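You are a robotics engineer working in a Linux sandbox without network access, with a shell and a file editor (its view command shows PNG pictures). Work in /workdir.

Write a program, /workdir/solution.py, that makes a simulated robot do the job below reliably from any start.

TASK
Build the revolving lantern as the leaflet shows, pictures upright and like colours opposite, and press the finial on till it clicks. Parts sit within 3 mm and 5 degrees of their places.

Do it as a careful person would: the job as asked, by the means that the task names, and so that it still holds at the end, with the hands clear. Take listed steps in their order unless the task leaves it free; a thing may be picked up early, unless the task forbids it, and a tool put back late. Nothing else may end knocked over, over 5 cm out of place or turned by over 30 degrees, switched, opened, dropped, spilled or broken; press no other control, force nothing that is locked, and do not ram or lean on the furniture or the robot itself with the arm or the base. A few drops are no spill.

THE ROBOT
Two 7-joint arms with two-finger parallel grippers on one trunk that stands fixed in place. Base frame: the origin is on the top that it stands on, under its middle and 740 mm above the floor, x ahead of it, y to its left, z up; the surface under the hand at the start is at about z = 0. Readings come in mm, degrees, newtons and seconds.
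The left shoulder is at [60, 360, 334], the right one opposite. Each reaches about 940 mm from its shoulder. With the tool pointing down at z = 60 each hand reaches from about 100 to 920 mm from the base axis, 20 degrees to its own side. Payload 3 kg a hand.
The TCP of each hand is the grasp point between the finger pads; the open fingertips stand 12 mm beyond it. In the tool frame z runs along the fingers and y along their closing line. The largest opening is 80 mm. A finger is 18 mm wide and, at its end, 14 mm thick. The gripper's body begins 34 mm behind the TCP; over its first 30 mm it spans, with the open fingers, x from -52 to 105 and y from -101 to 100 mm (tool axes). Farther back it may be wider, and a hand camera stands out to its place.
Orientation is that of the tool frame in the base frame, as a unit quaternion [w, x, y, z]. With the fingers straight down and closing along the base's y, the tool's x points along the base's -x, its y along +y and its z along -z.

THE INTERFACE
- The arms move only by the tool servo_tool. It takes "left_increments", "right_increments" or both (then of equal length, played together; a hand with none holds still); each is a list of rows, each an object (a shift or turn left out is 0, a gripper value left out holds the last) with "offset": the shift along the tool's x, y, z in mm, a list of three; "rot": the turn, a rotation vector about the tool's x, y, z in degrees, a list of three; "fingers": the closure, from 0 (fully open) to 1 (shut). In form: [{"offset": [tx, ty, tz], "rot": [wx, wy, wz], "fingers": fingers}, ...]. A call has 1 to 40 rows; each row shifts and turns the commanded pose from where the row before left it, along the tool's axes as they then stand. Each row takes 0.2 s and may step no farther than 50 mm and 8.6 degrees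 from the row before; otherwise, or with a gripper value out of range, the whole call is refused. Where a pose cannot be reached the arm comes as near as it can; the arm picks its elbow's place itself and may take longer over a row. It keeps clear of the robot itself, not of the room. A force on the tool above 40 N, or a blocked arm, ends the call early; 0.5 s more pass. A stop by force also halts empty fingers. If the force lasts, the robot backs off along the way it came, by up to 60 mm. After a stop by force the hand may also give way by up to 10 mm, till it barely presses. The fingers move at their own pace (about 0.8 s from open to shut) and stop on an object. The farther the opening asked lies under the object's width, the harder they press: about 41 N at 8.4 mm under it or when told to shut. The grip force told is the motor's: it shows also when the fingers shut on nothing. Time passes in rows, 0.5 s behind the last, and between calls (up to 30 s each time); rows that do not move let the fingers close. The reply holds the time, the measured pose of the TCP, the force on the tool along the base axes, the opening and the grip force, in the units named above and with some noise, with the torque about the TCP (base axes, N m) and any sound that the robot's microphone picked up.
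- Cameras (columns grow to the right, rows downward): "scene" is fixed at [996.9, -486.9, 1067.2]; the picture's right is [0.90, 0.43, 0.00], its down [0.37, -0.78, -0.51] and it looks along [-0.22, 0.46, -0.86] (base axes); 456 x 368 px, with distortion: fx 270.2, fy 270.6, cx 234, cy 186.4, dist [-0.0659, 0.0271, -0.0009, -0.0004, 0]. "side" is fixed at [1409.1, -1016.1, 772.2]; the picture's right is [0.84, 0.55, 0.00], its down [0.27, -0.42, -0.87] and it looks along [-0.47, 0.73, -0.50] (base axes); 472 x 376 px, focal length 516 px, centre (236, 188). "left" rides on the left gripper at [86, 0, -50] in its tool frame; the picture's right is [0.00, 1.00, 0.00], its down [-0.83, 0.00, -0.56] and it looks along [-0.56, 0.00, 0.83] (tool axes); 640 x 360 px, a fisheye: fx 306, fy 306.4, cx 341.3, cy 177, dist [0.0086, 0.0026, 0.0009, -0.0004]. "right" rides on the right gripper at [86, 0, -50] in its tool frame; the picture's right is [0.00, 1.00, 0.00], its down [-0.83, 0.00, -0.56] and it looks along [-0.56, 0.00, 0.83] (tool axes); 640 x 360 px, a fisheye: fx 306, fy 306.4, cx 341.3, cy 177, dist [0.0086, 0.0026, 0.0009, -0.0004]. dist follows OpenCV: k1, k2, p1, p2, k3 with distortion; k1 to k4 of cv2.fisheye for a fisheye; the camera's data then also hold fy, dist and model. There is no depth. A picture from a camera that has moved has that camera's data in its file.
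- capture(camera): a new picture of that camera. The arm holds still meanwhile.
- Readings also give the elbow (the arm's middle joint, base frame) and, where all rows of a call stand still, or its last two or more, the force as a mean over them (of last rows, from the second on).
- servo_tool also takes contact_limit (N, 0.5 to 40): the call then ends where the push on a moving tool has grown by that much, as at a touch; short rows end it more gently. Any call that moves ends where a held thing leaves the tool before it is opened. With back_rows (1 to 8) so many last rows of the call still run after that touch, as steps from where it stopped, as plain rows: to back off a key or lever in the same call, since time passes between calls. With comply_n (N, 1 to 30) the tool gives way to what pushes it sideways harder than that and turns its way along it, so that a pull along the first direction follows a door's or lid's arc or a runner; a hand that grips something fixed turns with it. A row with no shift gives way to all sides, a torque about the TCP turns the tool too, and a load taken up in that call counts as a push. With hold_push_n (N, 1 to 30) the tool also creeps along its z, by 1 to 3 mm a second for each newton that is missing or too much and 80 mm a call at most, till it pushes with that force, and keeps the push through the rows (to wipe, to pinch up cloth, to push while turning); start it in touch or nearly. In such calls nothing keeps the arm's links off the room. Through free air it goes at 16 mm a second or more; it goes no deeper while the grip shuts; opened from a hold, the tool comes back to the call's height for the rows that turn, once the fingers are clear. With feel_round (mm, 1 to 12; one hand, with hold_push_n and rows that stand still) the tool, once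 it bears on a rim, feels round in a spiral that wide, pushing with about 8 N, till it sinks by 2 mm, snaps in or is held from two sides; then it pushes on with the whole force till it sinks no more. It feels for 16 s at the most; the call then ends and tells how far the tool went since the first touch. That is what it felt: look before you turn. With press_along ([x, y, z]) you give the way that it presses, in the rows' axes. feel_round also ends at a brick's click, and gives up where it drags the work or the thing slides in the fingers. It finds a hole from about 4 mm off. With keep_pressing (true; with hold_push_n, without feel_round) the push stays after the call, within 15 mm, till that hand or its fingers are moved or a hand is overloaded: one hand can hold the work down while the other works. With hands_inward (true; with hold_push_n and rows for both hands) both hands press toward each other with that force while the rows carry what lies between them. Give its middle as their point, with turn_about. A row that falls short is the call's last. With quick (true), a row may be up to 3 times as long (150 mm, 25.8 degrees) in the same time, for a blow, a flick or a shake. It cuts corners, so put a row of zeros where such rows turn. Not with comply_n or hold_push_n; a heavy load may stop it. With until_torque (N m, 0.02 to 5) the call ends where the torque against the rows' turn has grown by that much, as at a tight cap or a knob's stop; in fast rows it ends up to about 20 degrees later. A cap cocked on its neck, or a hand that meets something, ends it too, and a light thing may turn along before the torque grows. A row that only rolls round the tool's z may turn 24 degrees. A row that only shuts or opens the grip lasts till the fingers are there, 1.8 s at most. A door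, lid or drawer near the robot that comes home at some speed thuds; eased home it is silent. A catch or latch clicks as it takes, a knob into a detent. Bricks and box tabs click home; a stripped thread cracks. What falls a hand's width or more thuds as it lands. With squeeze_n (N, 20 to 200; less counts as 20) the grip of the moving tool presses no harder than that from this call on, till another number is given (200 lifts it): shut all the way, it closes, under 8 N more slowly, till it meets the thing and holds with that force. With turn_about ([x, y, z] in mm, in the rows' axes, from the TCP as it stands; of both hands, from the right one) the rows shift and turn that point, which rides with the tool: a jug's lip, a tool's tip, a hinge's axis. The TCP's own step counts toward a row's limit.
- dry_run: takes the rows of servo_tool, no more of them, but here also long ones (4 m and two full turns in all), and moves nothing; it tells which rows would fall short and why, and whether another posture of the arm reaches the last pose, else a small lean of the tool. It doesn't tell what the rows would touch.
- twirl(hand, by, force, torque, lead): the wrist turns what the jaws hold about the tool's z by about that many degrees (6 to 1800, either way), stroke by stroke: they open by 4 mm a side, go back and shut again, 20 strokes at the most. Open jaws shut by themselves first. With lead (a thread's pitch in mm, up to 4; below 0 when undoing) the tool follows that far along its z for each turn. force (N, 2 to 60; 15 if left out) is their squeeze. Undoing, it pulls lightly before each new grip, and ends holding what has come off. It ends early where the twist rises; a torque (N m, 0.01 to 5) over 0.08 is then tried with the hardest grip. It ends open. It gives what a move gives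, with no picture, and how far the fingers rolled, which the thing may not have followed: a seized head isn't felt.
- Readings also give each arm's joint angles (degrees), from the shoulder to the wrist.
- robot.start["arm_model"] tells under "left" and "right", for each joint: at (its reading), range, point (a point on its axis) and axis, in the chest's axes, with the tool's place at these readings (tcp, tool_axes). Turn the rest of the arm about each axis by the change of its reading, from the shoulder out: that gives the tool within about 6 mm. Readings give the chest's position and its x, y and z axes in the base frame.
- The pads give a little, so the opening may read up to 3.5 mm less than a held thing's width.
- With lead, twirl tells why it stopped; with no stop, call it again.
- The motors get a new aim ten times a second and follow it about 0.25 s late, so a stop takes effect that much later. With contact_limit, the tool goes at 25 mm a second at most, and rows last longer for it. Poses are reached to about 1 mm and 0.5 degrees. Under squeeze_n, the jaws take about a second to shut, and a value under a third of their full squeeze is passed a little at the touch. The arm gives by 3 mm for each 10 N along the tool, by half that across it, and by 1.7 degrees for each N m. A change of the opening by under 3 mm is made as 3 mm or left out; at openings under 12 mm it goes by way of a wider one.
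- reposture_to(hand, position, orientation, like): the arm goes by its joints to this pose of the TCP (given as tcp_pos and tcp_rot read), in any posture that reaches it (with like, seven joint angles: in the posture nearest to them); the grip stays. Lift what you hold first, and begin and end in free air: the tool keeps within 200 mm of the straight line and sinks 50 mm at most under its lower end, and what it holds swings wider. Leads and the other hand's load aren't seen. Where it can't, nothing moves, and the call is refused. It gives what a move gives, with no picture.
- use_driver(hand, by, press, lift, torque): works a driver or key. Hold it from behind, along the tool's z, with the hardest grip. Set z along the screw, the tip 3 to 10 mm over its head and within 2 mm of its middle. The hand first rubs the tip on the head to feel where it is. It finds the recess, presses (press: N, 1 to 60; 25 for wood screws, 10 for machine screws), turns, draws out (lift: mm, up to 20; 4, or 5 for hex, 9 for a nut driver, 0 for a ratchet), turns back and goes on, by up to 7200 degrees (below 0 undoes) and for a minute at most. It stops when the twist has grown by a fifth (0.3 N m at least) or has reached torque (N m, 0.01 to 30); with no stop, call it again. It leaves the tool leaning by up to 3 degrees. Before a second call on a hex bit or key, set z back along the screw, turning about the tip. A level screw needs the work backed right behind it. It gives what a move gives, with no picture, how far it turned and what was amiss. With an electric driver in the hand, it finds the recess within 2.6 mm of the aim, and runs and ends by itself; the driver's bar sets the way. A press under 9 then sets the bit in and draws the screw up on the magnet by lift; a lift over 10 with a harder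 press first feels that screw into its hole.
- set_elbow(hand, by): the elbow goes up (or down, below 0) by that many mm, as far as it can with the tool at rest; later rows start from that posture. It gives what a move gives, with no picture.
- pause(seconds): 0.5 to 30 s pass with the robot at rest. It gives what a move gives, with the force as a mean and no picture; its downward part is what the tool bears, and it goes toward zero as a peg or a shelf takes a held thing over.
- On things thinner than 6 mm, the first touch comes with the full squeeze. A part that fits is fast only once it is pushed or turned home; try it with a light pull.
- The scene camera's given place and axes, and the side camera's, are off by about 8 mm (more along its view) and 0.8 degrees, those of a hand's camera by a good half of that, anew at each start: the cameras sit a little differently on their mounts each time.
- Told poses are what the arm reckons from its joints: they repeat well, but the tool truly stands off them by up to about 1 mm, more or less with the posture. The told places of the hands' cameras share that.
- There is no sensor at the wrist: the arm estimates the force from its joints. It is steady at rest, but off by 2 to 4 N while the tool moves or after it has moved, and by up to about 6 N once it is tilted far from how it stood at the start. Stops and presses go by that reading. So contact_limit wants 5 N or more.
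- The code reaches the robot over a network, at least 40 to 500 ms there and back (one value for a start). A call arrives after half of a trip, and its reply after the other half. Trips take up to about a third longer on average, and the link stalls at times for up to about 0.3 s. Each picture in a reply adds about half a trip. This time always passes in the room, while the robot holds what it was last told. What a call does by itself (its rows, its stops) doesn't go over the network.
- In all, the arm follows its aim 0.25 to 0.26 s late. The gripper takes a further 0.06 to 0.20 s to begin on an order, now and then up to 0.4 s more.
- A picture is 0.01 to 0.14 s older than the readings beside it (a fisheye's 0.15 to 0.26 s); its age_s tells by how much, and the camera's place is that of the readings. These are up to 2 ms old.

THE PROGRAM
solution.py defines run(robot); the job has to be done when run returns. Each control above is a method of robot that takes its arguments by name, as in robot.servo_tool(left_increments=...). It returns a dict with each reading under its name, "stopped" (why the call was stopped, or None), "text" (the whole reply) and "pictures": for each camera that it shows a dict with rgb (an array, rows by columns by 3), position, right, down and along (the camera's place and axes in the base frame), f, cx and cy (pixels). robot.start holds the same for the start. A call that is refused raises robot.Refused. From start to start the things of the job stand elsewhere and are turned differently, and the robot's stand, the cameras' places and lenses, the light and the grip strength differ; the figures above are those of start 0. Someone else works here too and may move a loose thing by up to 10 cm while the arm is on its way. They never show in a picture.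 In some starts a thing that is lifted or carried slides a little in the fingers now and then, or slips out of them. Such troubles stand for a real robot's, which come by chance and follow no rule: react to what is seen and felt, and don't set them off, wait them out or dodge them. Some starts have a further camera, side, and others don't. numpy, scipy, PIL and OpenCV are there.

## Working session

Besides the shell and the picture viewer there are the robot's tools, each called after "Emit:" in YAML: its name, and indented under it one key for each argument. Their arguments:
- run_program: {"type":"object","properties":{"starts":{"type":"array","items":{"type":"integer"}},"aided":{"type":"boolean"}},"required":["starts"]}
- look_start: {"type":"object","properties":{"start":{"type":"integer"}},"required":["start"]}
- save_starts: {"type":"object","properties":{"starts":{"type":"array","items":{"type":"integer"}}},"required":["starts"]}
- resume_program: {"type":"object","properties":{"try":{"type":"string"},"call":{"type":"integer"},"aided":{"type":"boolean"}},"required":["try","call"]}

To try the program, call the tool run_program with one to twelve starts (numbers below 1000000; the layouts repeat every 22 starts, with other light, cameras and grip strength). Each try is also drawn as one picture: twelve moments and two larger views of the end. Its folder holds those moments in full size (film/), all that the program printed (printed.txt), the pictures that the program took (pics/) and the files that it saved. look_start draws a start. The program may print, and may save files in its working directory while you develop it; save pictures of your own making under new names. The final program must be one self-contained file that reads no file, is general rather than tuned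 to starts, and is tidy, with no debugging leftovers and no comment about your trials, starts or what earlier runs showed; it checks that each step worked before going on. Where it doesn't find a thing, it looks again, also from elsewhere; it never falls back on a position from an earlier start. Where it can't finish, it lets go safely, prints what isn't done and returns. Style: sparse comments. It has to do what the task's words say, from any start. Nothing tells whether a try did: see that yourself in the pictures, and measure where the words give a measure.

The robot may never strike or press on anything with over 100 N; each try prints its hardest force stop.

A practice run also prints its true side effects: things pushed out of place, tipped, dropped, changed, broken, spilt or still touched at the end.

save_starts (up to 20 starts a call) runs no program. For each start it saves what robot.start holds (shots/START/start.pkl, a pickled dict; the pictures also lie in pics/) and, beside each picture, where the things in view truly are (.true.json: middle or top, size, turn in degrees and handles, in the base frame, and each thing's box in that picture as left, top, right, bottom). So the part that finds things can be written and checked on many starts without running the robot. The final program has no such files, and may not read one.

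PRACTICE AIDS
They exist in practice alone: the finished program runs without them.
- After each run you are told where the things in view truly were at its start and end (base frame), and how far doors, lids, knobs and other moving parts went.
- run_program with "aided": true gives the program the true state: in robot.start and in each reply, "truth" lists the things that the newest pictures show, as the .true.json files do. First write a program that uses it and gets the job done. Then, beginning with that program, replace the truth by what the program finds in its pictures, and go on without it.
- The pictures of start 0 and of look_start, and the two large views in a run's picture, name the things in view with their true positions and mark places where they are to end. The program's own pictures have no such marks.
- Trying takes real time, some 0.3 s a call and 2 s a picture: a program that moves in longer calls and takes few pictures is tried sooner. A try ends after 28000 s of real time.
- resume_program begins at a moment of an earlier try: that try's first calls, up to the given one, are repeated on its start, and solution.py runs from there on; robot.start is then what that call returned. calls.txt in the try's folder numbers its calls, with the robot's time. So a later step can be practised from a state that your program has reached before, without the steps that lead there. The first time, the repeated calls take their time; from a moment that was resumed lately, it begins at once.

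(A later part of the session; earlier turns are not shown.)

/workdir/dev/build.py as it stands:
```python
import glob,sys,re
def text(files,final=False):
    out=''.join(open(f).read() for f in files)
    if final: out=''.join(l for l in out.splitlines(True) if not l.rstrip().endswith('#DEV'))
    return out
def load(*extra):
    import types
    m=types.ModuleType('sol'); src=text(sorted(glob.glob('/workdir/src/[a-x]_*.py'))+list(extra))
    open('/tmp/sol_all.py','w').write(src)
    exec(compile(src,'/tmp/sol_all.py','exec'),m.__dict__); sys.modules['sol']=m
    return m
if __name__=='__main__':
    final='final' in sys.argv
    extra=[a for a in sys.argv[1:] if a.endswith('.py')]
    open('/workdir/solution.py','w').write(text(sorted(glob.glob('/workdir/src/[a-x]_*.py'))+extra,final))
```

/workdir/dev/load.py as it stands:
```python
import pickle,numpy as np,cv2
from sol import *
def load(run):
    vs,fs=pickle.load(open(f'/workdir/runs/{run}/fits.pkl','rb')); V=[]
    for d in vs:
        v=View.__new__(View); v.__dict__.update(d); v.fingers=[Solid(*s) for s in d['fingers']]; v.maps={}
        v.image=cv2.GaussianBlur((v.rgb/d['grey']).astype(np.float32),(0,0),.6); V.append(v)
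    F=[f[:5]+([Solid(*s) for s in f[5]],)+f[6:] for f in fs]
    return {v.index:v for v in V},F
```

```bash
cd /workdir; cat src/k_builder.py src/l_run.py
```

```text
# ---------------------------------------------------------------- choosing what to do

Reach = namedtuple('Reach', 'scores grips starts')
Plan = namedtuple('Plan', 'score grasp seat start')
GOOD = .1
STAND_PLAY = 41.


def merit(plans):
    return np.prod([plan.score + .01 for plan in plans])


def outlook(grips):
    """Upright grips on the middle are best; a camera that leans over the fingers sees less of what they hold."""
    lean = grips[:, 0, 2]
    sight = np.exp(-(lean / np.where(lean > 0, .6, 1.1))**2 - (grips[:, 0, 3] / 50)**2)
    return .3 + .7 * sight / sight.max()


def dragged(T, handle, shift):
    """Where a thing at T gets to when it is pulled by shift at the point handle; it turns as far as its holes allow."""
    lever = (handle - T[:3, 3])[:2]
    turn = np.clip(np.degrees((lever[0] * shift[1] - lever[1] * shift[0]) / (3500 + lever @ lever)), -13, 13)
    return pose(*(handle + shift), turn) @ moved(T, -handle)


def slides(balls, shift, others, room):
    """Whether balls can be moved by shift while they keep that much room, or as much as they have now."""
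    path = balls + np.linspace(0, 1, int(np.linalg.norm(shift) / 8) + 2)[:, None, None] * np.r_[shift, 0]
    gaps = clearances(others, path, 20).min(1)
    return gaps.min() > min(room, gaps[0] - .5)


class Planner(Hands):
    def __init__(self, robot):
        super().__init__(robot)
        self.homes, self.yellow = {}, set()
        self.unlucky = []

    def parts(self, kind):
        return sorted(name for name in self.scene.poses if kind_of(name) == kind)

    def waiting(self, kind):
        return [name for name in self.parts(kind) if self.scene.carriers.get(name) != 'base']

    def finished(self):
        """The scene as it will be when only the finial is left."""
        scene = self.scene.copy()
        for kind, h in list(HANDLING.items())[:-1]:
            scene.poses.update(zip(self.parts(kind), level(scene.poses[h.support]) @ np.array(h.seats)))
        return scene

    def reach(self, hand, kind, poses, ways, solids, grips=None):
        """For a part at each pose and each grip: the score, the grip turned as is best, and the joints to start in."""
        h = HANDLING[kind]
        turned = turns(h.turns) @ h.grips[:, None] if grips is None else grips[:, None]
        tools = np.asarray(poses)[:, None, None] @ turned
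        shape = tools.shape[:3]
        ways = [np.broadcast_to(np.reshape(way, (-1, 1, 1, 3)), shape + (3,)).reshape(-1, 3) for way in ways]
        scores, starts = rate(self.arms[hand], tools.reshape(-1, 4, 4), ways, h.opening, solids, self.joints(hand))
        for side, q in self.unlucky:
            scores *= 1 - .7 * (side == hand) * np.exp(-dot(starts - q, starts - q) / .3)
        at = (*np.indices(shape[:2]), scores.reshape(shape).argmax(2))
        return Reach(scores.reshape(shape)[at], turned[at[1:]], starts.reshape(shape + (7,))[at])

    def seatings(self, kind, scene):
        h = HANDLING[kind]
        seats = level(scene.poses[h.support]) @ np.array(h.seats)
        return [self.reach(hand, kind, seats, [(h.entry + 30) * UP], self.obstacles(scene=scene)) for hand in HANDS]

    def plans(self, name, poses, scene, seatings, but=()):
        """The best plan for a part from each of the poses to each of its seats."""
        kind = kind_of(name)
        picks = [self.reach(hand, kind, poses, [HOVER * UP], self.obstacles([name, *but], scene)) for hand in HANDS]
        scores = np.stack([pick.scores[:, None] * place.scores for pick, place in zip(picks, seatings)], 2)
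        scores *= outlook(HANDLING[kind].grips)

        def best(i, seat):
            a, k = np.unravel_index(scores[i, seat].argmax(), scores.shape[2:])
            grasp = Grasp(HANDS[a], name, picks[a].grips[i, k], picks[a].starts[i, k])
            return Plan(scores[i, seat, a, k], grasp, seat, seatings[a].starts[seat, k])

        return [[best(i, seat) for seat in range(scores.shape[1])] for i in range(len(poses))]

    def prospects(self, name, poses, scene):
        plans = self.plans(name, poses, scene, self.seatings(kind_of(name), scene))
        return np.array([row[0].score for row in plans])

    def assign(self, kind, scene, seatings, but=()):
        """Shares the free seats out among the waiting parts of a kind, with like colours opposite."""
        h, names = HANDLING[kind], self.waiting(kind)
        seats = (scene.poses[h.support] @ np.array(h.seats))[:, :3, 3]
        taken = {name: np.linalg.norm(seats - scene.poses[name][:3, 3], axis=1).argmin()
                 for name in self.parts(kind) if name not in names}
        table = [self.plans(name, [scene.poses[name]], scene, seatings, but)[0] for name in names]
        orders = itertools.permutations(set(range(len(seats))) - set(taken.values()))
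        if kind == 'panel':
            orders = [order for order in orders if len({(seat + (name in self.yellow)) % 2 for name, seat in
                                                        [*taken.items(), *zip(names, order)]}) == 1]
        return max(([row[seat] for row, seat in zip(table, order)] for order in orders), key=merit)

    def most_urgent(self, kind, plans):
        """The hardest of the good plans goes first, unless it gets easier once other parts are out of its way."""
        if max(plan.score for plan in plans) < GOOD:
            return max(plans, key=lambda plan: plan.score)
        alone = self.assign(kind, self.scene, self.seatings(kind, self.scene), self.waiting(kind))
        return min([(a.score**3 / plan.score**2, plan) for a, plan in zip(alone, plans) if plan.score >= GOOD],
                   key=lambda option: option[0])[1]

    def shifts(self, whole, kind):
        """What it would do for the parts of a kind to slide a stand or the base this way or that."""
        scene, movers = self.scene, [whole] + self.scene.riders(whole)
        T, seatings = scene.poses[whole], self.seatings(kind, scene)
        empty = [stand for stand in SEATS if not scene.riders(stand)]
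        balls = cover([s for name in movers for s in solids_of(name, scene.poses[name])])
        # A panel would slide along its slot.
        steps = grid([0], range(-80, 81, 8), [0]) if whole == 'panel stand' else grid(*[range(-72, 73, 18)] * 2, [0])
        for shift in steps @ T[:3, :3].T:
            if (np.linalg.norm((T - self.homes[whole])[:2, 3] + shift[:2]) < STAND_PLAY
                    and slides(balls, shift, scene.solids(movers + empty) + self.clutter, 4)):
                trial = scene.copy()
                trial.move(whole, moved(T, shift))
                plans = self.assign(kind, trial, self.seatings(kind, trial) if whole == 'base' else seatings)
                bump = 1 if slides(balls, shift, scene.solids(movers), 4) else .2
                yield merit(plans) * bump * np.exp(-np.linalg.norm(shift) / 100), whole, shift

    def handle(self, whole, shift):
        """The best grasp on a part by which to drag what it stands in, with its score."""
        kind, riders = 'panel' if whole == 'panel stand' else 'post', self.scene.riders(whole)
        h, best = HANDLING[kind], (0, None)
        every = (turns(h.turns)[:, None] @ h.grips).reshape(-1, 4, 4)
        for hand, name in itertools.product(HANDS, set(self.parts(kind)) & set(riders)):
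            at, ways = [self.scene.poses[name]], [HOVER * UP, shift, shift + HOVER * UP]
            after = dragged(self.scene.poses[whole], at[0][:3, 3], shift)
            off, turn = inv(self.homes[whole]) @ after, yaw_of(inv(self.scene.poses[whole]) @ after)
            if abs(yaw_of(off)) > 20 or np.linalg.norm(off[:2, 3]) > STAND_PLAY + 2:
                continue
            free = self.reach(hand, kind, at, ways[:1], self.obstacles([name]), every)
            pull = self.reach(hand, kind, at, ways, self.obstacles([whole] + riders), every)
            scores = np.minimum(free.scores, pull.scores)[0] * np.tile(outlook(h.grips), h.turns) / (1 + (turn / 8)**2)
            k = scores.argmax()
            if scores[k] > best[0]:
                best = scores[k], Grasp(hand, name, every[k], pull.starts[0, k])
        return best

    def holds_on_finial(self, poses, scene):
        """For each hand, the ways to take the lying finial from any side; best is across it."""
        across = .3 + .7 * np.cos(np.radians(LYING_SIDES[:, 0]))**2
        found = [self.reach(hand, 'finial', poses, [HOVER * UP], self.obstacles(['finial'], scene), LYING_GRIPS)
                 for hand in HANDS]
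        return [(reach, reach.scores * across) for reach in found]

    def finial_in_reach(self, poses, scene):
        return np.max([reach.scores.max(1) for reach, _ in self.holds_on_finial(poses, scene)], 0)

    def strokes(self, name, worth):
        """Pushes that take a part to a better place: what each is worth, where the post starts, and its way."""
        T, others, found = self.scene.poses[name], self.scene.solids([name]) + self.clutter, []
        balls = cover(solids_of(name, T))
        middle = balls[0, :3] if name == 'finial' else T[:3, 3]
        for heading in range(0, 360, 15):
            along = pose(yaw=heading)[:3, 0]
            back = ((middle - balls[:, :3]) @ along + balls[:, 3]).max() + 13
            start = pose(*(middle - back * along)[:2], 2.5, heading)
            post = cover(solids_of('post', start))
            for length in (20, 35, 55, 80, 110):
                shift, way = length * along, (length + 5) * along
                if not (middle[0] + shift[0] < max(middle[0], 880) and clearances(others, post).min() > 4
                        and slides(balls, shift, others, 8) and slides(post, way, others, 4)):
                    break
                found.append((moved(T, shift), np.exp(-length / 100), start, way))
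        if not found:
            raise Failed(f'the {name} is hemmed in')
        ends, shortness, starts, ways = (np.array(x) for x in zip(*found))
        values = worth(ends)
        return values * (values > GOOD) * shortness, starts, ways

    def sweeps(self, hand, strokes):
        values, starts, ways = strokes
        reach = self.reach(hand, 'post', starts, [HOVER * UP, ways, ways + HOVER * UP], self.obstacles())
        return reach._replace(scores=reach.scores * values[:, None])


# ---------------------------------------------------------------- building

class Builder(Planner):
    def drag(self, kind, plans):
        """Slides a stand or the base a little, by a part in it, so that more parts of the kind can be built in."""
        options = [option for whole in (kind + ' stand', 'base') for option in self.shifts(whole, kind)]
        for value, whole, shift in sorted(options, key=lambda option: -option[0]):
            if value < 2 * merit(plans):
                break
            score, grasp = self.handle(whole, shift)
            if score > GOOD:
                log('DRAG', whole, grasp.name, grasp.hand, shift.round(), round(value, 3), round(merit(plans), 3), round(score, 2))  #DEV
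                self.grasp(grasp)
                before = self.tool(grasp.hand)
                self.nudge(grasp.hand, shift, 20, contact_limit=10)
                self.scene.move(whole, dragged(self.scene.poses[whole], self.scene.poses[grasp.name][:3, 3],
                                               (self.tool(grasp.hand) - before)[:3, 3]))
                self.fingers(grasp.hand, HANDLING[kind_of(grasp.name)].opening)
                self.nudge(grasp.hand, HOVER * UP, 60)
                self.locate(grasp.hand, grasp.name)
                return True
        return False

    def rake(self, name, worth):
        """Pushes a low part that the hands cannot get at, with a post, to a place of more worth."""
        posts = [post for post in self.parts('post') if len(self.waiting('panel')) == 4]
        strokes, options = self.strokes(name, worth), [(0, None, None)]
        for hand in HANDS:
            sweeps = self.sweeps(hand, strokes).scores.max(0)
            for post in posts:
                pick = self.reach(hand, 'post', [self.scene.poses[post]], [HOVER * UP], self.obstacles([post]))
                scores = sweeps * pick.scores[0] * outlook(HANDLING['post'].grips)
                k = scores.argmax()
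                options.append((scores[k], k, Grasp(hand, post, pick.grips[0, k], pick.starts[0, k])))
        score, k, grasp = max(options, key=lambda option: option[0])
        log('RAKE', name, score, grasp and grasp[:2], k)  #DEV
        if score < .01:
            return False
        hand = grasp.hand
        self.pick(grasp)
        for _ in range(4):
            sweeps = self.sweeps(hand, strokes)
            i = sweeps.scores[:, k].argmax()
            if not sweeps.scores[i, k]:
                break
            start = strokes[1][i] @ sweeps.grips[i, k]
            log('STROKE', strokes[0][i], sweeps.scores[i, k], strokes[1][i][:3, 3], strokes[2][i])  #DEV
            self.travel(hand, sweeps.starts[i, k])
            self.glide(hand, start, 25, contact_limit=6)
            self.nudge(hand, strokes[2][i], 15, contact_limit=8)
            self.nudge(hand, -3 * unit(strokes[2][i]), 15)
            self.nudge(hand, HOVER * UP, 60)
            self.scene.move(name, moved(self.scene.poses[name], strokes[2][i] - 5 * unit(strokes[2][i])))
            self.seek(name, hand)
            if worth([self.scene.poses[name]])[0] > GOOD:
                break
            strokes = self.strokes(name, worth)
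        self.put_back(hand)
        return True

    def carry_finial(self):
        """Lays the finial down where and how it can be taken for the last step."""
        T, finished = self.scene.poses['finial'], self.finished()
        taken = self.scene.solids(['finial']) + self.clutter + solids_of('frame', self.homes['frame'])
        spots = grid(range(550, 851, 30), range(-450, 451, 30), [10], [0])
        spots = spots[clearances(taken, spots) > 48]
        poses = np.array([pose(x, y) @ turn @ FINIAL_REST for x, y, _, _ in spots for turn in turns(ROUND)])
        values = self.prospects('finial', poses, finished).reshape(len(spots), ROUND)
        values = np.prod([np.roll(values, k, 1) for k in (-1, 0, 1)], 0).ravel()**(1 / 3)
        # Failing that, it goes where the other hand can take it over.
        shared = [self.reach(hand, 'finial', poses, [HOVER * UP], self.obstacles(['finial'], finished),
                             np.array([lying_grip(0, 0), lying_grip(180, 0)])).scores.max(1) for hand in HANDS]
        values = np.maximum(values, .3 * np.min(shared, 0) + .002)
        options = [(0, None, None, None)]
        for hand, (pick, scores) in zip(HANDS, self.holds_on_finial([T], self.scene)):
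            ks = np.argsort(-scores[0])[:min(16, (scores > 0).sum())]
            if len(ks):
                put = self.reach(hand, 'finial', poses, [HOVER * UP], self.obstacles(['finial']), LYING_GRIPS[ks])
                total = values[:, None] * put.scores * scores[0, ks]**2
                i, j = np.unravel_index(total.argmax(), total.shape)
                grasp = Grasp(hand, 'finial', LYING_GRIPS[ks[j]], pick.starts[0, ks[j]])
                options.append((total[i, j], grasp, poses[i], put.starts[i, j]))
                log('   carry option', hand, LYING_SIDES[ks[j]], scores[0, ks[j]], put.scores[i, j], values[i], poses[i][:2, 3], yaw_of(poses[i] @ inv(FINIAL_REST)))  #DEV
        score, grasp, spot, start = max(options, key=lambda option: option[0])
        if not score:
            return False
        self.pick(grasp)
        self.travel(grasp.hand, start)
        self.set_down(grasp.hand, spot)
        self.find_finial(grasp.hand)
        return True

    def find_finial(self, hand):
        """The finial may roll or turn as it is let go."""
        view, (x, y) = self.look(hand), self.scene.poses['finial'][:2, 3]
        maps = Maps([view], self.scene.solids(['finial']), (x - 70, x + 70), (y - 70, y + 70))
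        if self.scene.find('finial', [view], maps) <= FOUND:
            raise Missing('finial')

    def bring_out_finial(self):
        """Fetches the finial early if it would be out of reach once the lantern stands."""
        def in_reach(scene):
            return self.finial_in_reach([self.scene.poses['finial']], scene)[0] > 2 * GOOD

        if not in_reach(self.finished()):
            if not in_reach(self.scene):
                self.rake('finial', lambda poses: self.finial_in_reach(poses, self.scene) / 2)
            if in_reach(self.scene):
                self.carry_finial()

    def make_room(self, kind, plans):
        if kind in ('post', 'panel'):
            return self.drag(kind, plans)
        if kind == 'finial':
            return self.carry_finial()
        return kind in LOOSE and self.rake(kind, lambda poses: self.prospects(kind, poses, self.scene))

    def add(self, kind):
        """Builds in one part of that kind, after making room if need be."""
        for tries_left in (3, 2, 1, 0):
            plans = self.assign(kind, self.scene, self.seatings(kind, self.scene))
            log('PLANS', [(p.grasp.name, p.grasp.hand[0], p.seat, round(float(p.score), 2)) for p in plans])  #DEV
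            if min(p.score for p in plans) > (GOOD if kind == 'light' else 2.5 * GOOD) or not tries_left or not self.make_room(kind, plans):
                break
        plan = self.most_urgent(kind, plans)
        hand, h = plan.grasp.hand, HANDLING[kind]
        if not plan.score:
            raise Failed(f'the {kind} is out of reach')
        log('JOB', plan.grasp.name, hand, plan.seat, round(plan.score, 2), 'tilt', round(np.degrees(np.arcsin(-inv(plan.grasp.grip)[0, 2]))))  #DEV
        self.pick(plan.grasp)
        self.travel(hand, plan.start)
        self.insert(hand, h.support, h.seats[plan.seat])

    def recover(self, trouble):
        """Frees the hands, and looks for what went missing."""
        low = min(HANDS, key=lambda hand: self.tool(hand)[2, 3])
        if not self.loads[low]:
            self.fingers(low, min(self.gap(low) + 12, 80))
        self.nudge(low, np.clip(260 - self.tool(low)[2, 3], 0, 50) * UP, 40)
        if isinstance(trouble, Missing):
            self.seek(trouble.name, low)
            self.homes[trouble.name] = self.scene.poses[trouble.name]
        for hand in HANDS:
            if self.loads[hand]:
                self.put_back(hand)

    def persist(self, action, *arguments):
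        trouble, self.unlucky = None, []
        for _ in range(6):
            try:
                if trouble:
                    self.recover(trouble)
                if action == self.add and not self.waiting(*arguments):
                    return
                return action(*arguments)
            except Failed as failure:
                log('TROUBLE', failure)  #DEV
                trouble = failure
                self.unlucky += self.aims.items()
        raise trouble

    def begin(self):
        views = self.get_bearings()
        self.homes = dict(self.scene.poses)
        self.yellow = set(sorted(self.parts('panel'), key=lambda panel: self.scene.yellowness(panel, views))[2:])

    def build(self):
        for kind in HANDLING:
            if kind != 'finial' and self.waiting(kind):
                self.persist(self.bring_out_finial)
            while self.waiting(kind):
                self.persist(self.add, kind)
                checkpoint(self, f'{kind}{len(self.waiting(kind))}')  #DEV

    def withdraw(self):
        """Sets down what the hands still hold, and takes them out of the way."""
        for hand in HANDS:
            for action in (self.put_back, self.lower, self.park):
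                try:
                    if self.loads[hand] or action == self.park:
                        action(hand)
                except Failed as failure:
                    print(failure)

    def lower(self, hand):
        self.nudge(hand, -self.tool(hand)[2, 3] * UP, 25, contact_limit=6)
        self.release(hand, self.held(hand))


def run(robot):
    builder = Builder(robot)
    try:
        builder.begin()
        builder.build()
        print('The lantern is built.')
    except Failed as failure:
        left = [kind for kind in HANDLING if builder.waiting(kind) or not builder.parts(kind)]
        print(f'Not finished, since {failure}. Not built in: {", ".join(left)}.')
    finally:
        builder.withdraw()
```

```bash
cd /workdir; cat dev/ev.sh dev/lg.sh; cat dev/fv.py; cat dev/res.py; ls dev; ls runs/019_start1 runs/019_start1/film
```

```text
#!/bin/bash
# events of runs, compact
for r in "$@"; do echo "#### $r"; python - "$r" <<'PY'
import sys,re
out=[]
for i,l in enumerate(open(f'/workdir/runs/{sys.argv[1]}/log.txt'),1):
    w=l.split()
    if not w: continue
    if w[0]=='JOB': out.append(f'\n{i}:{w[1]} {w[2][0]}{w[3]} s{w[4]} t{w[6]}')
    elif w[0]=='SHORT': out.append(f'S{float(w[2]):.1f}')
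    elif w[0]=='CHECK': out.append('C'+w[1]+re.sub(r'\s+',' ',l[l.index('['):l.index(']')+1]))
    elif w[0]=='NOTE' and w[1] in('witness','refused'): out.append(w[1][0]+w[2])
    elif w[0]=='PUSHED': out.append(f'P{float(w[2]):.1f}')
    elif w[0] in('TROUBLE','DRAG','RAKE','STROKE','Traceback','NOTE'): out.append(f'<{i}:'+' '.join(w)[:75]+'>')
    elif w[0]=='carry': out.append(f'<{i}:carry>')
    elif 'EXTRA' in l and 'stopped in' not in l: out.append(f'<{i}:'+l.split('EXTRA')[1].strip()[:60]+'>')
print(' '.join(out))
PY
done
#!/bin/bash
# short log: no pauses/repos/plain servos
sed -n "${2:-1,\$}p" /workdir/runs/$1/log.txt | grep -v -E "\] (pause|repos)|^  view|servo .  p" | sed -e 's/the force on the tool changed.*//' -e "s/'contact_limit'/cl/" | cut -c1-190
import build,sys
build.load()
from load import *
from meas import sheet
def draw(v,kind,T,others,scale=3,pad=30,reach=3,full=False,raw=False):
    im=cv2.resize(v.rgb[:,:,::-1],None,fx=scale,fy=scale,interpolation=cv2.INTER_CUBIC)
    P,px,n,pa=visible_outline(v,placed(T,LOOKS[kind] if isinstance(kind,str) else [Solid(*s) for s in kind]),others)
    if len(P) and not raw:
        off,sure=trace(v,px,n,pa,reach)
        for p,o,s in zip(px,off,sure):
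            c=(0,255,0) if s>.4 and abs(o)<1 else (0,255,255) if s>.4 else (255,0,255)
            cv2.circle(im,tuple(np.rint(((p+.5)*scale-.5)*4).astype(int)),4,c,-1,cv2.LINE_AA,2)
    if not full:
        if not len(P): px=v.project(T[:3,3])[None]
        a=np.maximum(px.min(0)-pad,0)*scale; b=(px.max(0)+pad)*scale
        im=im[int(a[1]):int(b[1]),int(a[0]):int(b[0])]
    return np.ascontiguousarray(im[::-1,::-1])
if __name__=='__main__':
    V,F=load(sys.argv[1]); ims=[]; scale=3
    for a in sys.argv[2:]:
        if a[0]=='x': scale=float(a[1:]); continue
        if a[0]=='v': im=np.ascontiguousarray(cv2.resize(V[int(a[1:])].rgb[::-1,::-1,::-1],None,fx=scale,fy=scale,interpolation=cv2.INTER_CUBIC))
        else:
            f=F[int(a.rstrip('r'))]; im=draw(V[f[0][-1]],f[1] if f[1] in SHAPES else f[8],f[3],f[5],scale,raw=a[-1]=='r')
        cv2.putText(im,a,(3,14),0,.5,(255,0,0),2); ims.append(im)
    sheet(ims,W=1600)
# usage: res.py RUN TAG xfile [call]  -> solution.py that restores the checkpoint
import sys,pickle,zlib,base64,build,glob
run,tag,x=sys.argv[1:4]
d,sc,n=pickle.load(open(f'/workdir/runs/{run}/cp_{tag}.pkl','rb'))
if len(sys.argv)>4: n=int(sys.argv[4])
blob=base64.b64encode(zlib.compress(pickle.dumps((d,sc,n)))).decode()
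open('/workdir/solution.py','w').write(build.text(sorted(glob.glob('/workdir/src/[a-x]_*.py'))+['/workdir/dev/hooks.py','/workdir/dev/'+x])+f'\nBLOB = {blob!r}\n')
print('try',run,'call',n)
build.py
cp.py
data.py
det.py
det2.py
det3.py
det4.py
dims.py
draw.py
est.py
ev.sh
feas.py
feas2.py
feas3.py
feas4.py
feas5.py
fv.py
hooks.py
kin.py
lg.sh
lib0.py
load.py
m1.py
m2.py
m3.py
m4.py
m5.py
meas.py
mk.sh
mock.py
montage.py
par.sh
plan1.py
res.py
show.py
sub.py
t1.py
t10.py
t11.py
t12.py
t2.py
t3.py
t4.py
t5.py
t6.py
t7.py
t8.py
t9.py
tab.py
tab2.py
top.py
vis.py
world0.py
x1.py
x2.py
x3.py
x4.py
runs/019_start1:
calls.txt
cp_light0.pkl
cp_survey.pkl
film
film.png
fits.pkl
log.txt
pics
printed.txt
solution.py
text.txt

runs/019_start1/film:
00_0s.png
01_19s.png
02_37s.png
03_54s.png
04_88s.png
05_105s.png
06_131s.png
07_154s.png
08_182s.png
09_218s.png
10_261s.png
11_299s.png
```

```bash
cd /workdir; grep -n "JOB spindle" runs/019_start1/log.txt; awk '/JOB spindle/{f=1} f{print NR": "substr($0,1,190); n++} n>60{exit}' runs/019_start1/log.txt
```

```text
127:JOB spindle right 0 0.79 tilt 30
239:JOB spindle left 0 0.77 tilt -20
290:JOB spindle right 0 0.71 tilt 30
343:JOB spindle right 0 0.71 tilt 40
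127: JOB spindle right 0 0.79 tilt 30
128:   [73 117.3] repos l  p[742.4 222.6 349.8] F[-2.6 -0.8 -0.1] M[ 0.   -0.22  0.26] g80.0  
129:   [74 119.5] repos l  p[549.3 326.  508.2] F[-1.3  0.6  0.4] M[-0.21 -0.07  0.11] g80.0  
130:   [75 121.5] repos l  p[520.5 469.6 439.8] F[-1.1 -1.5  1.1] M[ 0.06 -0.15 -0.04] g80.0  
131:   [76 122.6] servo r  p[765.9  -8.4  83.1] F[ 1.2  0.2 -2.2] M[-0.16  0.12 -0.12] g25.6  
132:   [77 124.0] repos r  p[733.6 145.6 141.4] F[ 0.4  0.1 -0.4] M[-0.16  0.13  0.18] g25.6  
133:   [78 125.0] pause r  p[733.7 145.5 140.5] F[0.6 0.3 0.1] M[-0.21  0.18  0.17] g25.6  
134:   view 21 right
135:   fit 45 post stand v[21] share 0.84 d[-0.5  -1.94  0.    0.    0.   -0.18] at [737.06 224.71  -0.  ] yaw 88.5 lean 0.0
136:   fit 46 post stand v[21] share 0.84 d[-0.29 -1.99  0.   -0.    0.    5.81] at [737.08 224.71  -0.  ] yaw 88.5 lean 0.0
137:   fit 47 post stand v[21] share 0.85 d[-0.72 -1.86  0.    0.    0.   -6.17] at [737.05 224.69  -0.  ] yaw 88.5 lean 0.0
138:   fit 48 spindle v[21] share 0.50 d[-0.04  0.01 -0.   -0.34 -0.46  0.  ] at [734.97 144.68   6.  ] yaw 88.5 lean 0.6
139:   [80 126.3] servo r  p[734.4 143.7 109.1] F[ 0.3 -0.6 -0.7] M[-0.17  0.08  0.28] g25.6  
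140:   [81 128.1] servo r {'contact_limit': 8} p[734.5 144.6  80.5] F[ 0.3 -0.2 -0.4] M[-0.03  0.1   0.14] g25.6  
141:   [82 129.2] servo r  p[734.6 144.4  80.9] F[0.9 0.3 0.5] M[-0.05  0.05  0.08] g4.9  
142:   [83 130.8] servo r  p[734.4 144.4 105.5] F[ 0.3 -0.6 -2.3] M[ 0.03  0.03 -0.02] g4.9  
143:   [84 131.9] servo r  p[733.7 144.1 140.7] F[ 0.6  0.  -1.6] M[-0.13  0.16 -0.09] g4.9  
144:   [85 133.2] repos r  p[766.9  -9.8 142. ] F[ 0.5  0.5 -1.2] M[-0.28  0.14  0.  ] g4.9  
145: NOTE witness 0.75 [  0.   253.72  92.35]
146:   [86 136.8] repos l  p[767.2 145.4 173.6] F[-2.7  1.7 -0.6] M[-0.38 -0.3   0.2 ] g80.0  
147:   [87 137.9] pause l  p[767.1 145.4 173.4] F[-2.8  1.4 -0.6] M[-0.36 -0.31  0.2 ] g80.0  
148:   view 22 right
149:   view 23 left
150:   fit 49 lantern v[22] share 0.91 d[-0.33  0.2   0.29 -0.03  0.06  0.02] at [767.43 -10.34   0.29] yaw 83.0 lean 0.1
151:   fit 50 lantern v[22] share 0.90 d[-0.33  0.21  0.3  -0.03  0.06  0.03] at [767.42 -10.34   0.3 ] yaw 83.0 lean 0.1
152:   fit 51 lantern v[23] share 0.96 d[-0.19  1.66 -0.49  0.01 -0.02 -0.02] at [765.76 -10.32  -0.2 ] yaw 83.0 lean 0.0
153:   fit 52 spindle v[22, 23] share 0.64 d[-0.83 -1.48 -0.29  0.16 -0.3  -0.1 ] at [769.1  -11.09  67.07] yaw 68.7 lean 0.4
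154:   fit 53 spindle v[22, 23] share 0.12 d[-1.14 -0.17  2.78  0.02  0.39 -0.01] at [768.76  -9.4   48.56] yaw 68.7 lean 0.4
155:   fit 54 spindle v[22, 23] share 0.22 d[-1.26 -1.17 -0.97  0.15 -1.55 -0.08] at [770.46  -9.63  55.9 ] yaw 68.7 lean 1.6
156:   fit 55 spindle v[22, 23] share 0.32 d[-0.88 -1.37  0.05  0.16 -0.93 -0.09] at [769.96 -10.29  58.8 ] yaw 68.7 lean 1.0
157:   fit 56 spindle v[22, 23] share 0.40 d[-1.05 -1.39 -0.63  0.16 -1.28 -0.09] at [770.13 -10.16  63.48] yaw 68.7 lean 1.3
158:   fit 57 spindle v[22, 23] share 0.64 d[-1.92 -1.47 -0.28  0.17  0.69 -0.1 ] at [768.83 -11.31  67.61] yaw 68.7 lean 0.7
159:   fit 58 spindle v[22, 23] share 0.66 d[ 0.06 -1.5   3.08  0.16  0.8  -0.1 ] at [768.73 -11.39  67.71] yaw 68.7 lean 0.8
160:   fit 59 spindle v[22, 23] share 0.41 d[ 0.77 -1.47  3.02  0.15 -0.92 -0.08] at [769.8  -10.46  71.4 ] yaw 68.7 lean 1.0
161:   fit 60 spindle v[22, 23] share 0.23 d[-0.15 -1.31  2.13  0.12 -0.38 -0.07] at [769.43 -10.49  76.63] yaw 68.7 lean 0.4
162:   fit 61 light v[22, 23] share 0.79 d[-0.27 -0.1   0.01 -0.    0.    0.  ] at [767.14 -10.33  18.3 ] yaw -21.8 lean 0.0
163:   [90 139.8] servo r  p[766.4  -9.7 119.1] F[-0.5  0.9 -0.4] M[-0.2   0.07  0.2 ] g4.9  
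164:   [91 140.9] pause r  p[766.2  -9.4 119.5] F[-0.5  0.8 -0.3] M[-0.2   0.07  0.2 ] g4.9  
165:   view 24 right
166:   view 25 left
167:   fit 62 lantern v[24] share 0.99 d[-0.11 -0.05  0.08 -0.01  0.03  0.02] at [767.46 -10.45   0.37] yaw 83.0 lean 0.0
168:   fit 63 lantern v[24] share 0.99 d[-0.14 -0.01  0.12 -0.01  0.08  0.01] at [767.42 -10.48   0.42] yaw 83.0 lean 0.1
169:   fit 64 lantern v[25] share 0.96 d[-0.1   1.7  -0.63  0.01 -0.01 -0.03] at [765.76 -10.34  -0.26] yaw 83.0 lean 0.0
170:   fit 65 spindle v[24, 25] share 0.68 d[-0.07 -0.41 -0.39  0.05  0.18 -0.03] at [767.81 -10.9   45.64] yaw 68.7 lean 0.2
171:   fit 66 spindle v[24, 25] share 0.32 d[-0.01 -0.31 -0.27  0.03 -3.53 -0.02] at [772.29  -7.21  29.72] yaw 68.7 lean 3.9
172:   fit 67 spindle v[24, 25] share 0.34 d[-2.67 -0.43 -2.97  0.05  0.77 -0.03] at [767.85 -10.9   37.18] yaw 68.7 lean 0.5
173:   fit 68 spindle v[24, 25] share 0.37 d[-1.06 -0.44 -0.36  0.05  1.49 -0.03] at [767.03 -11.57  38.12] yaw 68.7 lean 1.2
174:   fit 69 spindle v[24, 25] share 0.75 d[-2.88 -0.4  -3.59  0.05  1.17 -0.03] at [767.4  -11.23  45.82] yaw 68.7 lean 0.9
175:   fit 70 spindle v[24, 25] share 0.74 d[-0.91 -0.41 -0.24  0.05  1.32 -0.03] at [767.28 -11.32  45.94] yaw 68.7 lean 1.0
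176:   fit 71 spindle v[24, 25] share 0.48 d[-0.46 -0.42  0.5   0.05  1.64 -0.03] at [767.03 -11.52  49.07] yaw 68.7 lean 1.3
177:   fit 72 spindle v[24, 25] share 0.46 d[ 0.51 -0.4   2.29  0.04  1.57 -0.02] at [767.2  -11.34  51.03] yaw 68.7 lean 1.2
178:   fit 73 spindle v[24, 25] share 0.30 d[ 0.42 -0.36  1.92  0.03  1.17 -0.01] at [767.51 -11.02  55.39] yaw 68.7 lean 0.8
179:   [94 142.8] servo r  p[765.9  -8.8 113.1] F[-0.6  0.7 -0.1] M[-0.03  0.04  0.25] g4.9  
180:   [95 145.0] servo r {'contact_limit': 6} p[766.1  -8.9  99.1] F[0.8 0.  0.6] M[-0.14  0.39  0.14] g4.9 stopped in row 7 (right hand): the force on the tool changed by as much as  
181:   [96 146.0] pause r  p[766.2  -8.9  99.1] F[ 0.7 -0.1  0.7] M[-0.17  0.39  0.13] g4.9  
182:   view 26 right
183:   view 27 left
184:   fit 74 lantern v[26] share 0.97 d[-0.1   0.09 -0.   -0.02  0.04 -0.03] at [767.36 -10.54   0.37] yaw 83.0 lean 0.0
185:   fit 75 lantern v[26] share 0.97 d[-0.11  0.13  0.02 -0.02  0.11 -0.08] at [767.32 -10.54   0.39] yaw 83.0 lean 0.1
186:   fit 76 lantern v[27] share 0.96 d[-0.13  1.79 -0.64  0.01 -0.01 -0.02] at [765.57 -10.45  -0.27] yaw 83.0 lean 0.0
187:   fit 77 spindle v[26, 27] share 0.69 d[-0.13 -0.12 -0.28  0.01  0.06 -0.01] at [767.26 -10.31  25.53] yaw 68.8 lean 0.3
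```

```bash
cd /workdir; sed -n 196,240p runs/019_start1/log.txt | cut -c1-170; cd dev; python fv.py 019_start1 x1.2 v26 v27 v28 v29
```

```text
   SHORT spindle 1.1575827143898465 [0.48 0.08]
  [99 148.0] servo r  p[765.7  -8.3  99. ] F[ 0.9 -0.3 -0.5] M[-0.07  0.34  0.16] g26.0  
  [100 149.3] servo r  p[765.3  -8.5 143.9] F[ 0.3  0.  -1.1] M[-0.21  0.04  0.04] g26.0  
  [101 150.4] pause r  p[765.6  -8.6 144.1] F[ 0.3 -0.1 -0.9] M[-0.2   0.04  0.04] g26.0  
  view 28 right
  view 29 left
  fit 86 lantern v[28] share 0.95 d[-0.26  0.12 -0.12 -0.01  0.02  0.04] at [767.21 -10.78   0.25] yaw 83.1 lean 0.0
  fit 87 lantern v[28] share 0.95 d[-0.29  0.15 -0.11 -0.02  0.06  0.02] at [767.18 -10.81   0.26] yaw 83.0 lean 0.1
  fit 88 lantern v[29] share 0.97 d[ 0.16  1.77 -0.49 -0.   -0.01 -0.02] at [765.48 -10.42  -0.25] yaw 83.0 lean 0.0
  fit 89 spindle v[28, 29] share 0.16 d[ 0.03  1.57  0.01 -0.18  0.01  0.  ] at [765.48 -10.18  24.27] yaw 68.8 lean 0.2
  fit 90 spindle v[28, 29] share 0.17 d[ 1.29  0.92  1.69 -0.1   0.27 -0.  ] at [766.53  -9.23  26.95] yaw 68.8 lean 0.3
  fit 91 spindle v[28, 29] share 0.22 d[-1.52  2.08  1.77 -1.55  0.38 -0.  ] at [764.33 -11.36  31.03] yaw 68.8 lean 1.6
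  fit 92 spindle v[28, 29] share 0.24 d[-2.85  1.92  0.02 -3.79  0.31 -0.  ] at [763.57 -12.48  33.26] yaw 68.8 lean 3.8
  fit 93 spindle v[28, 29] share 0.17 d[-2.22  3.66  0.84 -0.91 -1.57 -0.  ] at [762.39 -11.78  38.09] yaw 68.8 lean 1.8
   CHECK 0.16 [0.03 1.57 0.01] 0.18033187367573408
TROUBLE the spindle does not show in its place
  [104 152.0] servo r  p[765.5  -8.6 144. ] F[ 0.3  0.  -1. ] M[-0.21  0.04  0.04] g38.0  
  [105 153.9] servo r  p[765.4  -8.3 194.2] F[-0.1 -0.8 -2. ] M[ 0.12  0.05 -0.1 ] g38.0  
  [106 155.1] pause r  p[765.3  -8.2 193.8] F[ 0.  -0.8 -2.1] M[ 0.12  0.06 -0.1 ] g38.0  
  view 30 right
  [108 157.6] repos l  p[519.6 470.6 439.9] F[0.1 0.1 0.9] M[-0.13 -0.03 -0.15] g80.0  
  [109 161.4] repos r  p[ 790.1 -110.4  339.7] F[ 0.4  0.1 -1.5] M[-0.14  0.2   0.01] g38.0  
  [110 162.4] pause r  p[ 790.1 -110.2  339.5] F[ 0.5  0.1 -1.5] M[-0.15  0.21  0.01] g38.0  
  view 31 right
  [112 164.6] repos r  p[ 519.7 -470.3  439.6] F[ 2.9  0.5 -0.9] M[-0.02  0.31  0.07] g38.0  
  [113 166.6] repos l  p[790.1 109.7 339.9] F[ 0.6 -0.1  0.1] M[-0.06  0.18 -0.02] g80.0  
  [114 167.7] pause l  p[790.1 110.1 340.2] F[ 1.4 -0.3  0.6] M[-0.04  0.21 -0.01] g80.0  
  view 32 left
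  fit 94 spindle v[30, 31, 32] share 0.13 d[-0.   -0.04  0.    0.2  -0.06  0.  ] at [766.91 -10.81  24.26] yaw -21.8 lean 0.2
  fit 95 spindle v[30, 31, 32] share 0.00 d[-0. -0.  0. -0. -0. -0.] at [734.98 144.72   6.  ] yaw 88.5 lean 0.0
  [116 170.6] repos l  p[521.1 469.7 439.8] F[-0.5  0.4  0.6] M[-0.17 -0.01  0.15] g80.0  
  [117 172.5] repos r  p[ 720.1 -159.   379.4] F[ 0.4 -0.3 -1.3] M[-0.06 -0.08 -0.02] g38.0  
  [118 173.6] pause r  p[ 720.4 -159.9  380.1] F[-0.2  0.1 -0.3] M[-0.12 -0.13  0.03] g38.0  
  view 33 right
  fit 96 spindle v[30, 31, 32, 33] share 0.13 d[-0.04 -0.05  0.    0.26 -0.25  0.  ] at [766.88 -10.81  24.26] yaw -21.8 lean 0.4
  fit 97 spindle v[30, 31, 32, 33] share 0.00 d[-0. -0.  0. -0. -0. -0.] at [734.98 144.72   6.  ] yaw 88.5 lean 0.0
  [120 176.3] repos r  p[ 520.7 -469.1  440.2] F[ 1.4  0.  -1.5] M[-0.24  0.02 -0.01] g38.0  
  [121 178.8] repos l  p[719.4 161.3 380.7] F[-0.5 -0.2 -0.5] M[-0.14 -0.16  0.  ] g80.0  
  [122 179.9] pause l  p[719.5 161.2 380.5] F[-0.4 -0.3 -0.5] M[-0.13 -0.16  0.  ] g80.0  
  view 34 left
  fit 98 spindle v[30, 31, 32, 33, 34] share 0.11 d[-0.05 -0.07  0.    0.34 -0.31  0.  ] at [766.86 -10.82  24.26] yaw -21.8 lean 0.5
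  fit 99 spindle v[30, 31, 32, 33, 34] share 0.50 d[ 0.02  0.02 -0.   -0.35  0.3   0.  ] at [734.96 144.74   6.  ] yaw 88.5 lean 0.5
PLANS [('spindle', 'l', 0, 0.77)]
JOB spindle left 0 0.77 tilt -20
  [124 182.2] servo l  p[719.9 160.3 380.4] F[ 0.1 -0.2 -0.8] M[-0.14  0.02 -0.09] g26.0  
```

View /workdir/view/v.png

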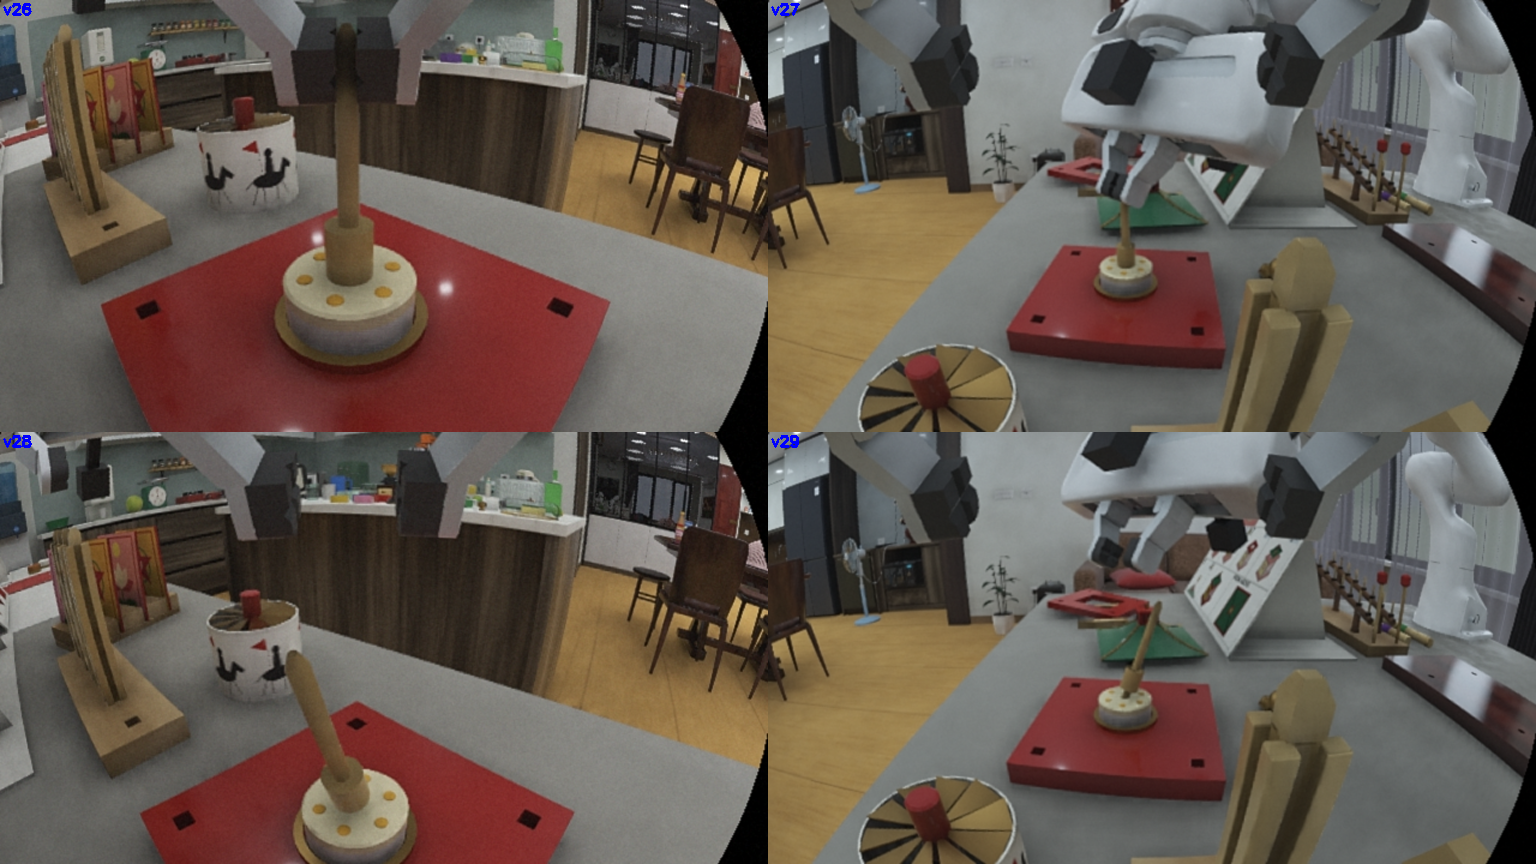

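```bash
cd /workdir; dev/ev.sh 019_start2 | cut -c1-700 | head -12; sed -n 45,75p runs/019_start2/log.txt | cut -c1-170
```

```text
#### 019_start2

45:light r0 s0.57 t-30 <60:TROUBLE the light slipped out of the fingers> 
74:spindle r0 s0.82 t30 w0.78 <142:NOTE slid [-1.1 3.2 6.5]> S2.6 P1.9 C0.03[ 0.14 -1.36 0.02] <175:TROUBLE the spindle does not show in its place> <213:TROUBLE the spindle is nowhere to be seen> 
218:drum l0 s0.5 t30 w0.97 S-6.1 C0.02[-0.49 -0.15 -0.07] <299:TROUBLE the drum does not show in its place> <332:TROUBLE the drum is nowhere to be seen> <337:DRAG post stand post#1 left [ 38. -13. 0.] 0.227 0.0 0.18> 
361:post#2 l2 s0.8 t0 w0.57 S-0.2 C0.82[-0.34 0.35 -0.14] 
447:post#3 l3 s0.57 t25 w0.6 S0.3 C0.74[-0.37 -0.06 0.29] 
534:post#1 l1 s0.8 t-15 w0.52 S0.3 C0.76[-0.32 -0.28 0.23] 
622:post#0 l0 s0.97 t0 w0.28 S0.4 C0.92[-0.14 0.13 0.14] 
709:panel#0 l3 s0.81 t20 w0.42 S0.3 C0.66[-0.48 -0.2 0.38] 
798:panel#1 l2 s0.86 t15 w0.75 S9.2 P8.6 S7.4 P6.8 S5.2 P4.2 S0.4 C0.77[ 0.56 -0.31 -0.18] 
992:panel#2 l1 s0.86 t0 w0.45 S-0.4 C0.7[-0.24 -0.42 -0.16] 
JOB light right 0 0.57 tilt -30
  [42 81.8] repos l  p[520.2 469.8 440.1] F[-0.1  0.2 -1. ] M[0.08 0.18 0.08] g80.0  
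  [43 83.2] servo r  p[ 519.9 -469.9  440.4] F[ 0.5 -0.1 -1.2] M[ 0.12 -0.03 -0.07] g56.0  
  [44 86.2] repos r  p[847.4 -46.   81. ] F[-2.4 -1.6 -1. ] M[ 0.28 -0.3   0.06] g56.0  
  [45 87.3] pause r  p[847.  -46.2  81.2] F[-1.7 -2.2 -0.5] M[ 0.31 -0.22  0.13] g56.0  
  view 12 right
  fit 0 light v[12] share 0.93 d[-0.98 -0.51  0.   -0.    0.   -0.  ] at [846.06 -46.51   0.  ] yaw -0.0 lean 0.0
  [47 88.6] servo r  p[845.9 -46.3  49. ] F[ 0.5 -1.5 -0.6] M[ 0.25 -0.1   0.03] g56.0  
  [48 90.4] servo r {'contact_limit': 8} p[846.4 -46.2  22.2] F[-1.8 -2.  -1.3] M[ 0.38 -0.29  0.13] g56.0  
  [49 92.0] servo r  p[846.3 -46.4  22.2] F[-1.2 -2.4 -1.1] M[ 0.41 -0.22  0.1 ] g38.6  
  [50 93.6] servo r  p[846.2 -46.3  46.3] F[-1.1 -2.6 -2.2] M[ 0.44 -0.22  0.04] g38.6  
  [51 94.8] servo r  p[846.4 -46.1  81.2] F[-0.2 -1.4 -1.1] M[ 0.1  -0.09  0.  ] g38.4  
  [52 95.9] repos r  p[825.1 -52.9 103.9] F[-0.4 -2.  -1.8] M[ 0.29 -0.15  0.03] g38.4  
  [53 98.5] repos r  p[697.1 -79.7  99.3] F[-1.  -2.3 -0.5] M[ 0.23 -0.15  0.03] g38.4  
  [54 99.8] repos r  p[687.1 -77.5  73. ] F[-1.1 -1.  -0.5] M[ 0.12 -0.17  0.04] g0.0 stopped (right hand): the held thing left the tool; the commanded pose is n 
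TROUBLE the light slipped out of the fingers
  [55 100.8] servo r  p[687.1 -77.5  73. ] F[-1.1 -1.  -0.6] M[ 0.12 -0.17  0.04] g12.0  
  [56 102.7] servo r  p[687.1 -77.9 123.3] F[-1.1 -2.  -0.6] M[ 0.16 -0.05  0.04] g12.0  
  [57 103.8] pause r  p[687.2 -77.7 123.3] F[-1.3 -2.  -0.3] M[ 0.15 -0.07  0.05] g12.0  
  view 13 right
  [59 106.5] repos r  p[ 790.2 -110.   340. ] F[-1.2 -1.4 -1.5] M[ 0.23 -0.23  0.01] g12.0  
  [60 107.5] pause r  p[ 790.2 -109.9  339.9] F[-1.1 -1.5 -1.7] M[ 0.24 -0.22  0.02] g12.0  
  view 14 right
  [62 110.5] repos r  p[ 720.3 -160.   380.1] F[ 0.  -0.6 -1.1] M[ 0.22 -0.19  0.  ] g12.0  
  [63 111.6] pause r  p[ 720.4 -160.1  380. ] F[-0.1 -0.3 -1. ] M[ 0.19 -0.19  0.  ] g12.0  
  view 15 right
  fit 1 light v[13, 14, 15] share 0.80 d[ 0.05 -0.28  0.   -0.    0.    0.  ] at [687.39 -78.05  18.  ] yaw 5.8 lean 0.0
== light0 call 63 t 111.6
PLANS [('spindle', 'r', 0, 0.82)]
JOB spindle right 0 0.82 tilt 30
  [65 113.1] servo r  p[ 720.4 -160.1  380. ] F[-0.2 -0.3 -1.1] M[ 0.19 -0.21  0.  ] g26.0  
```

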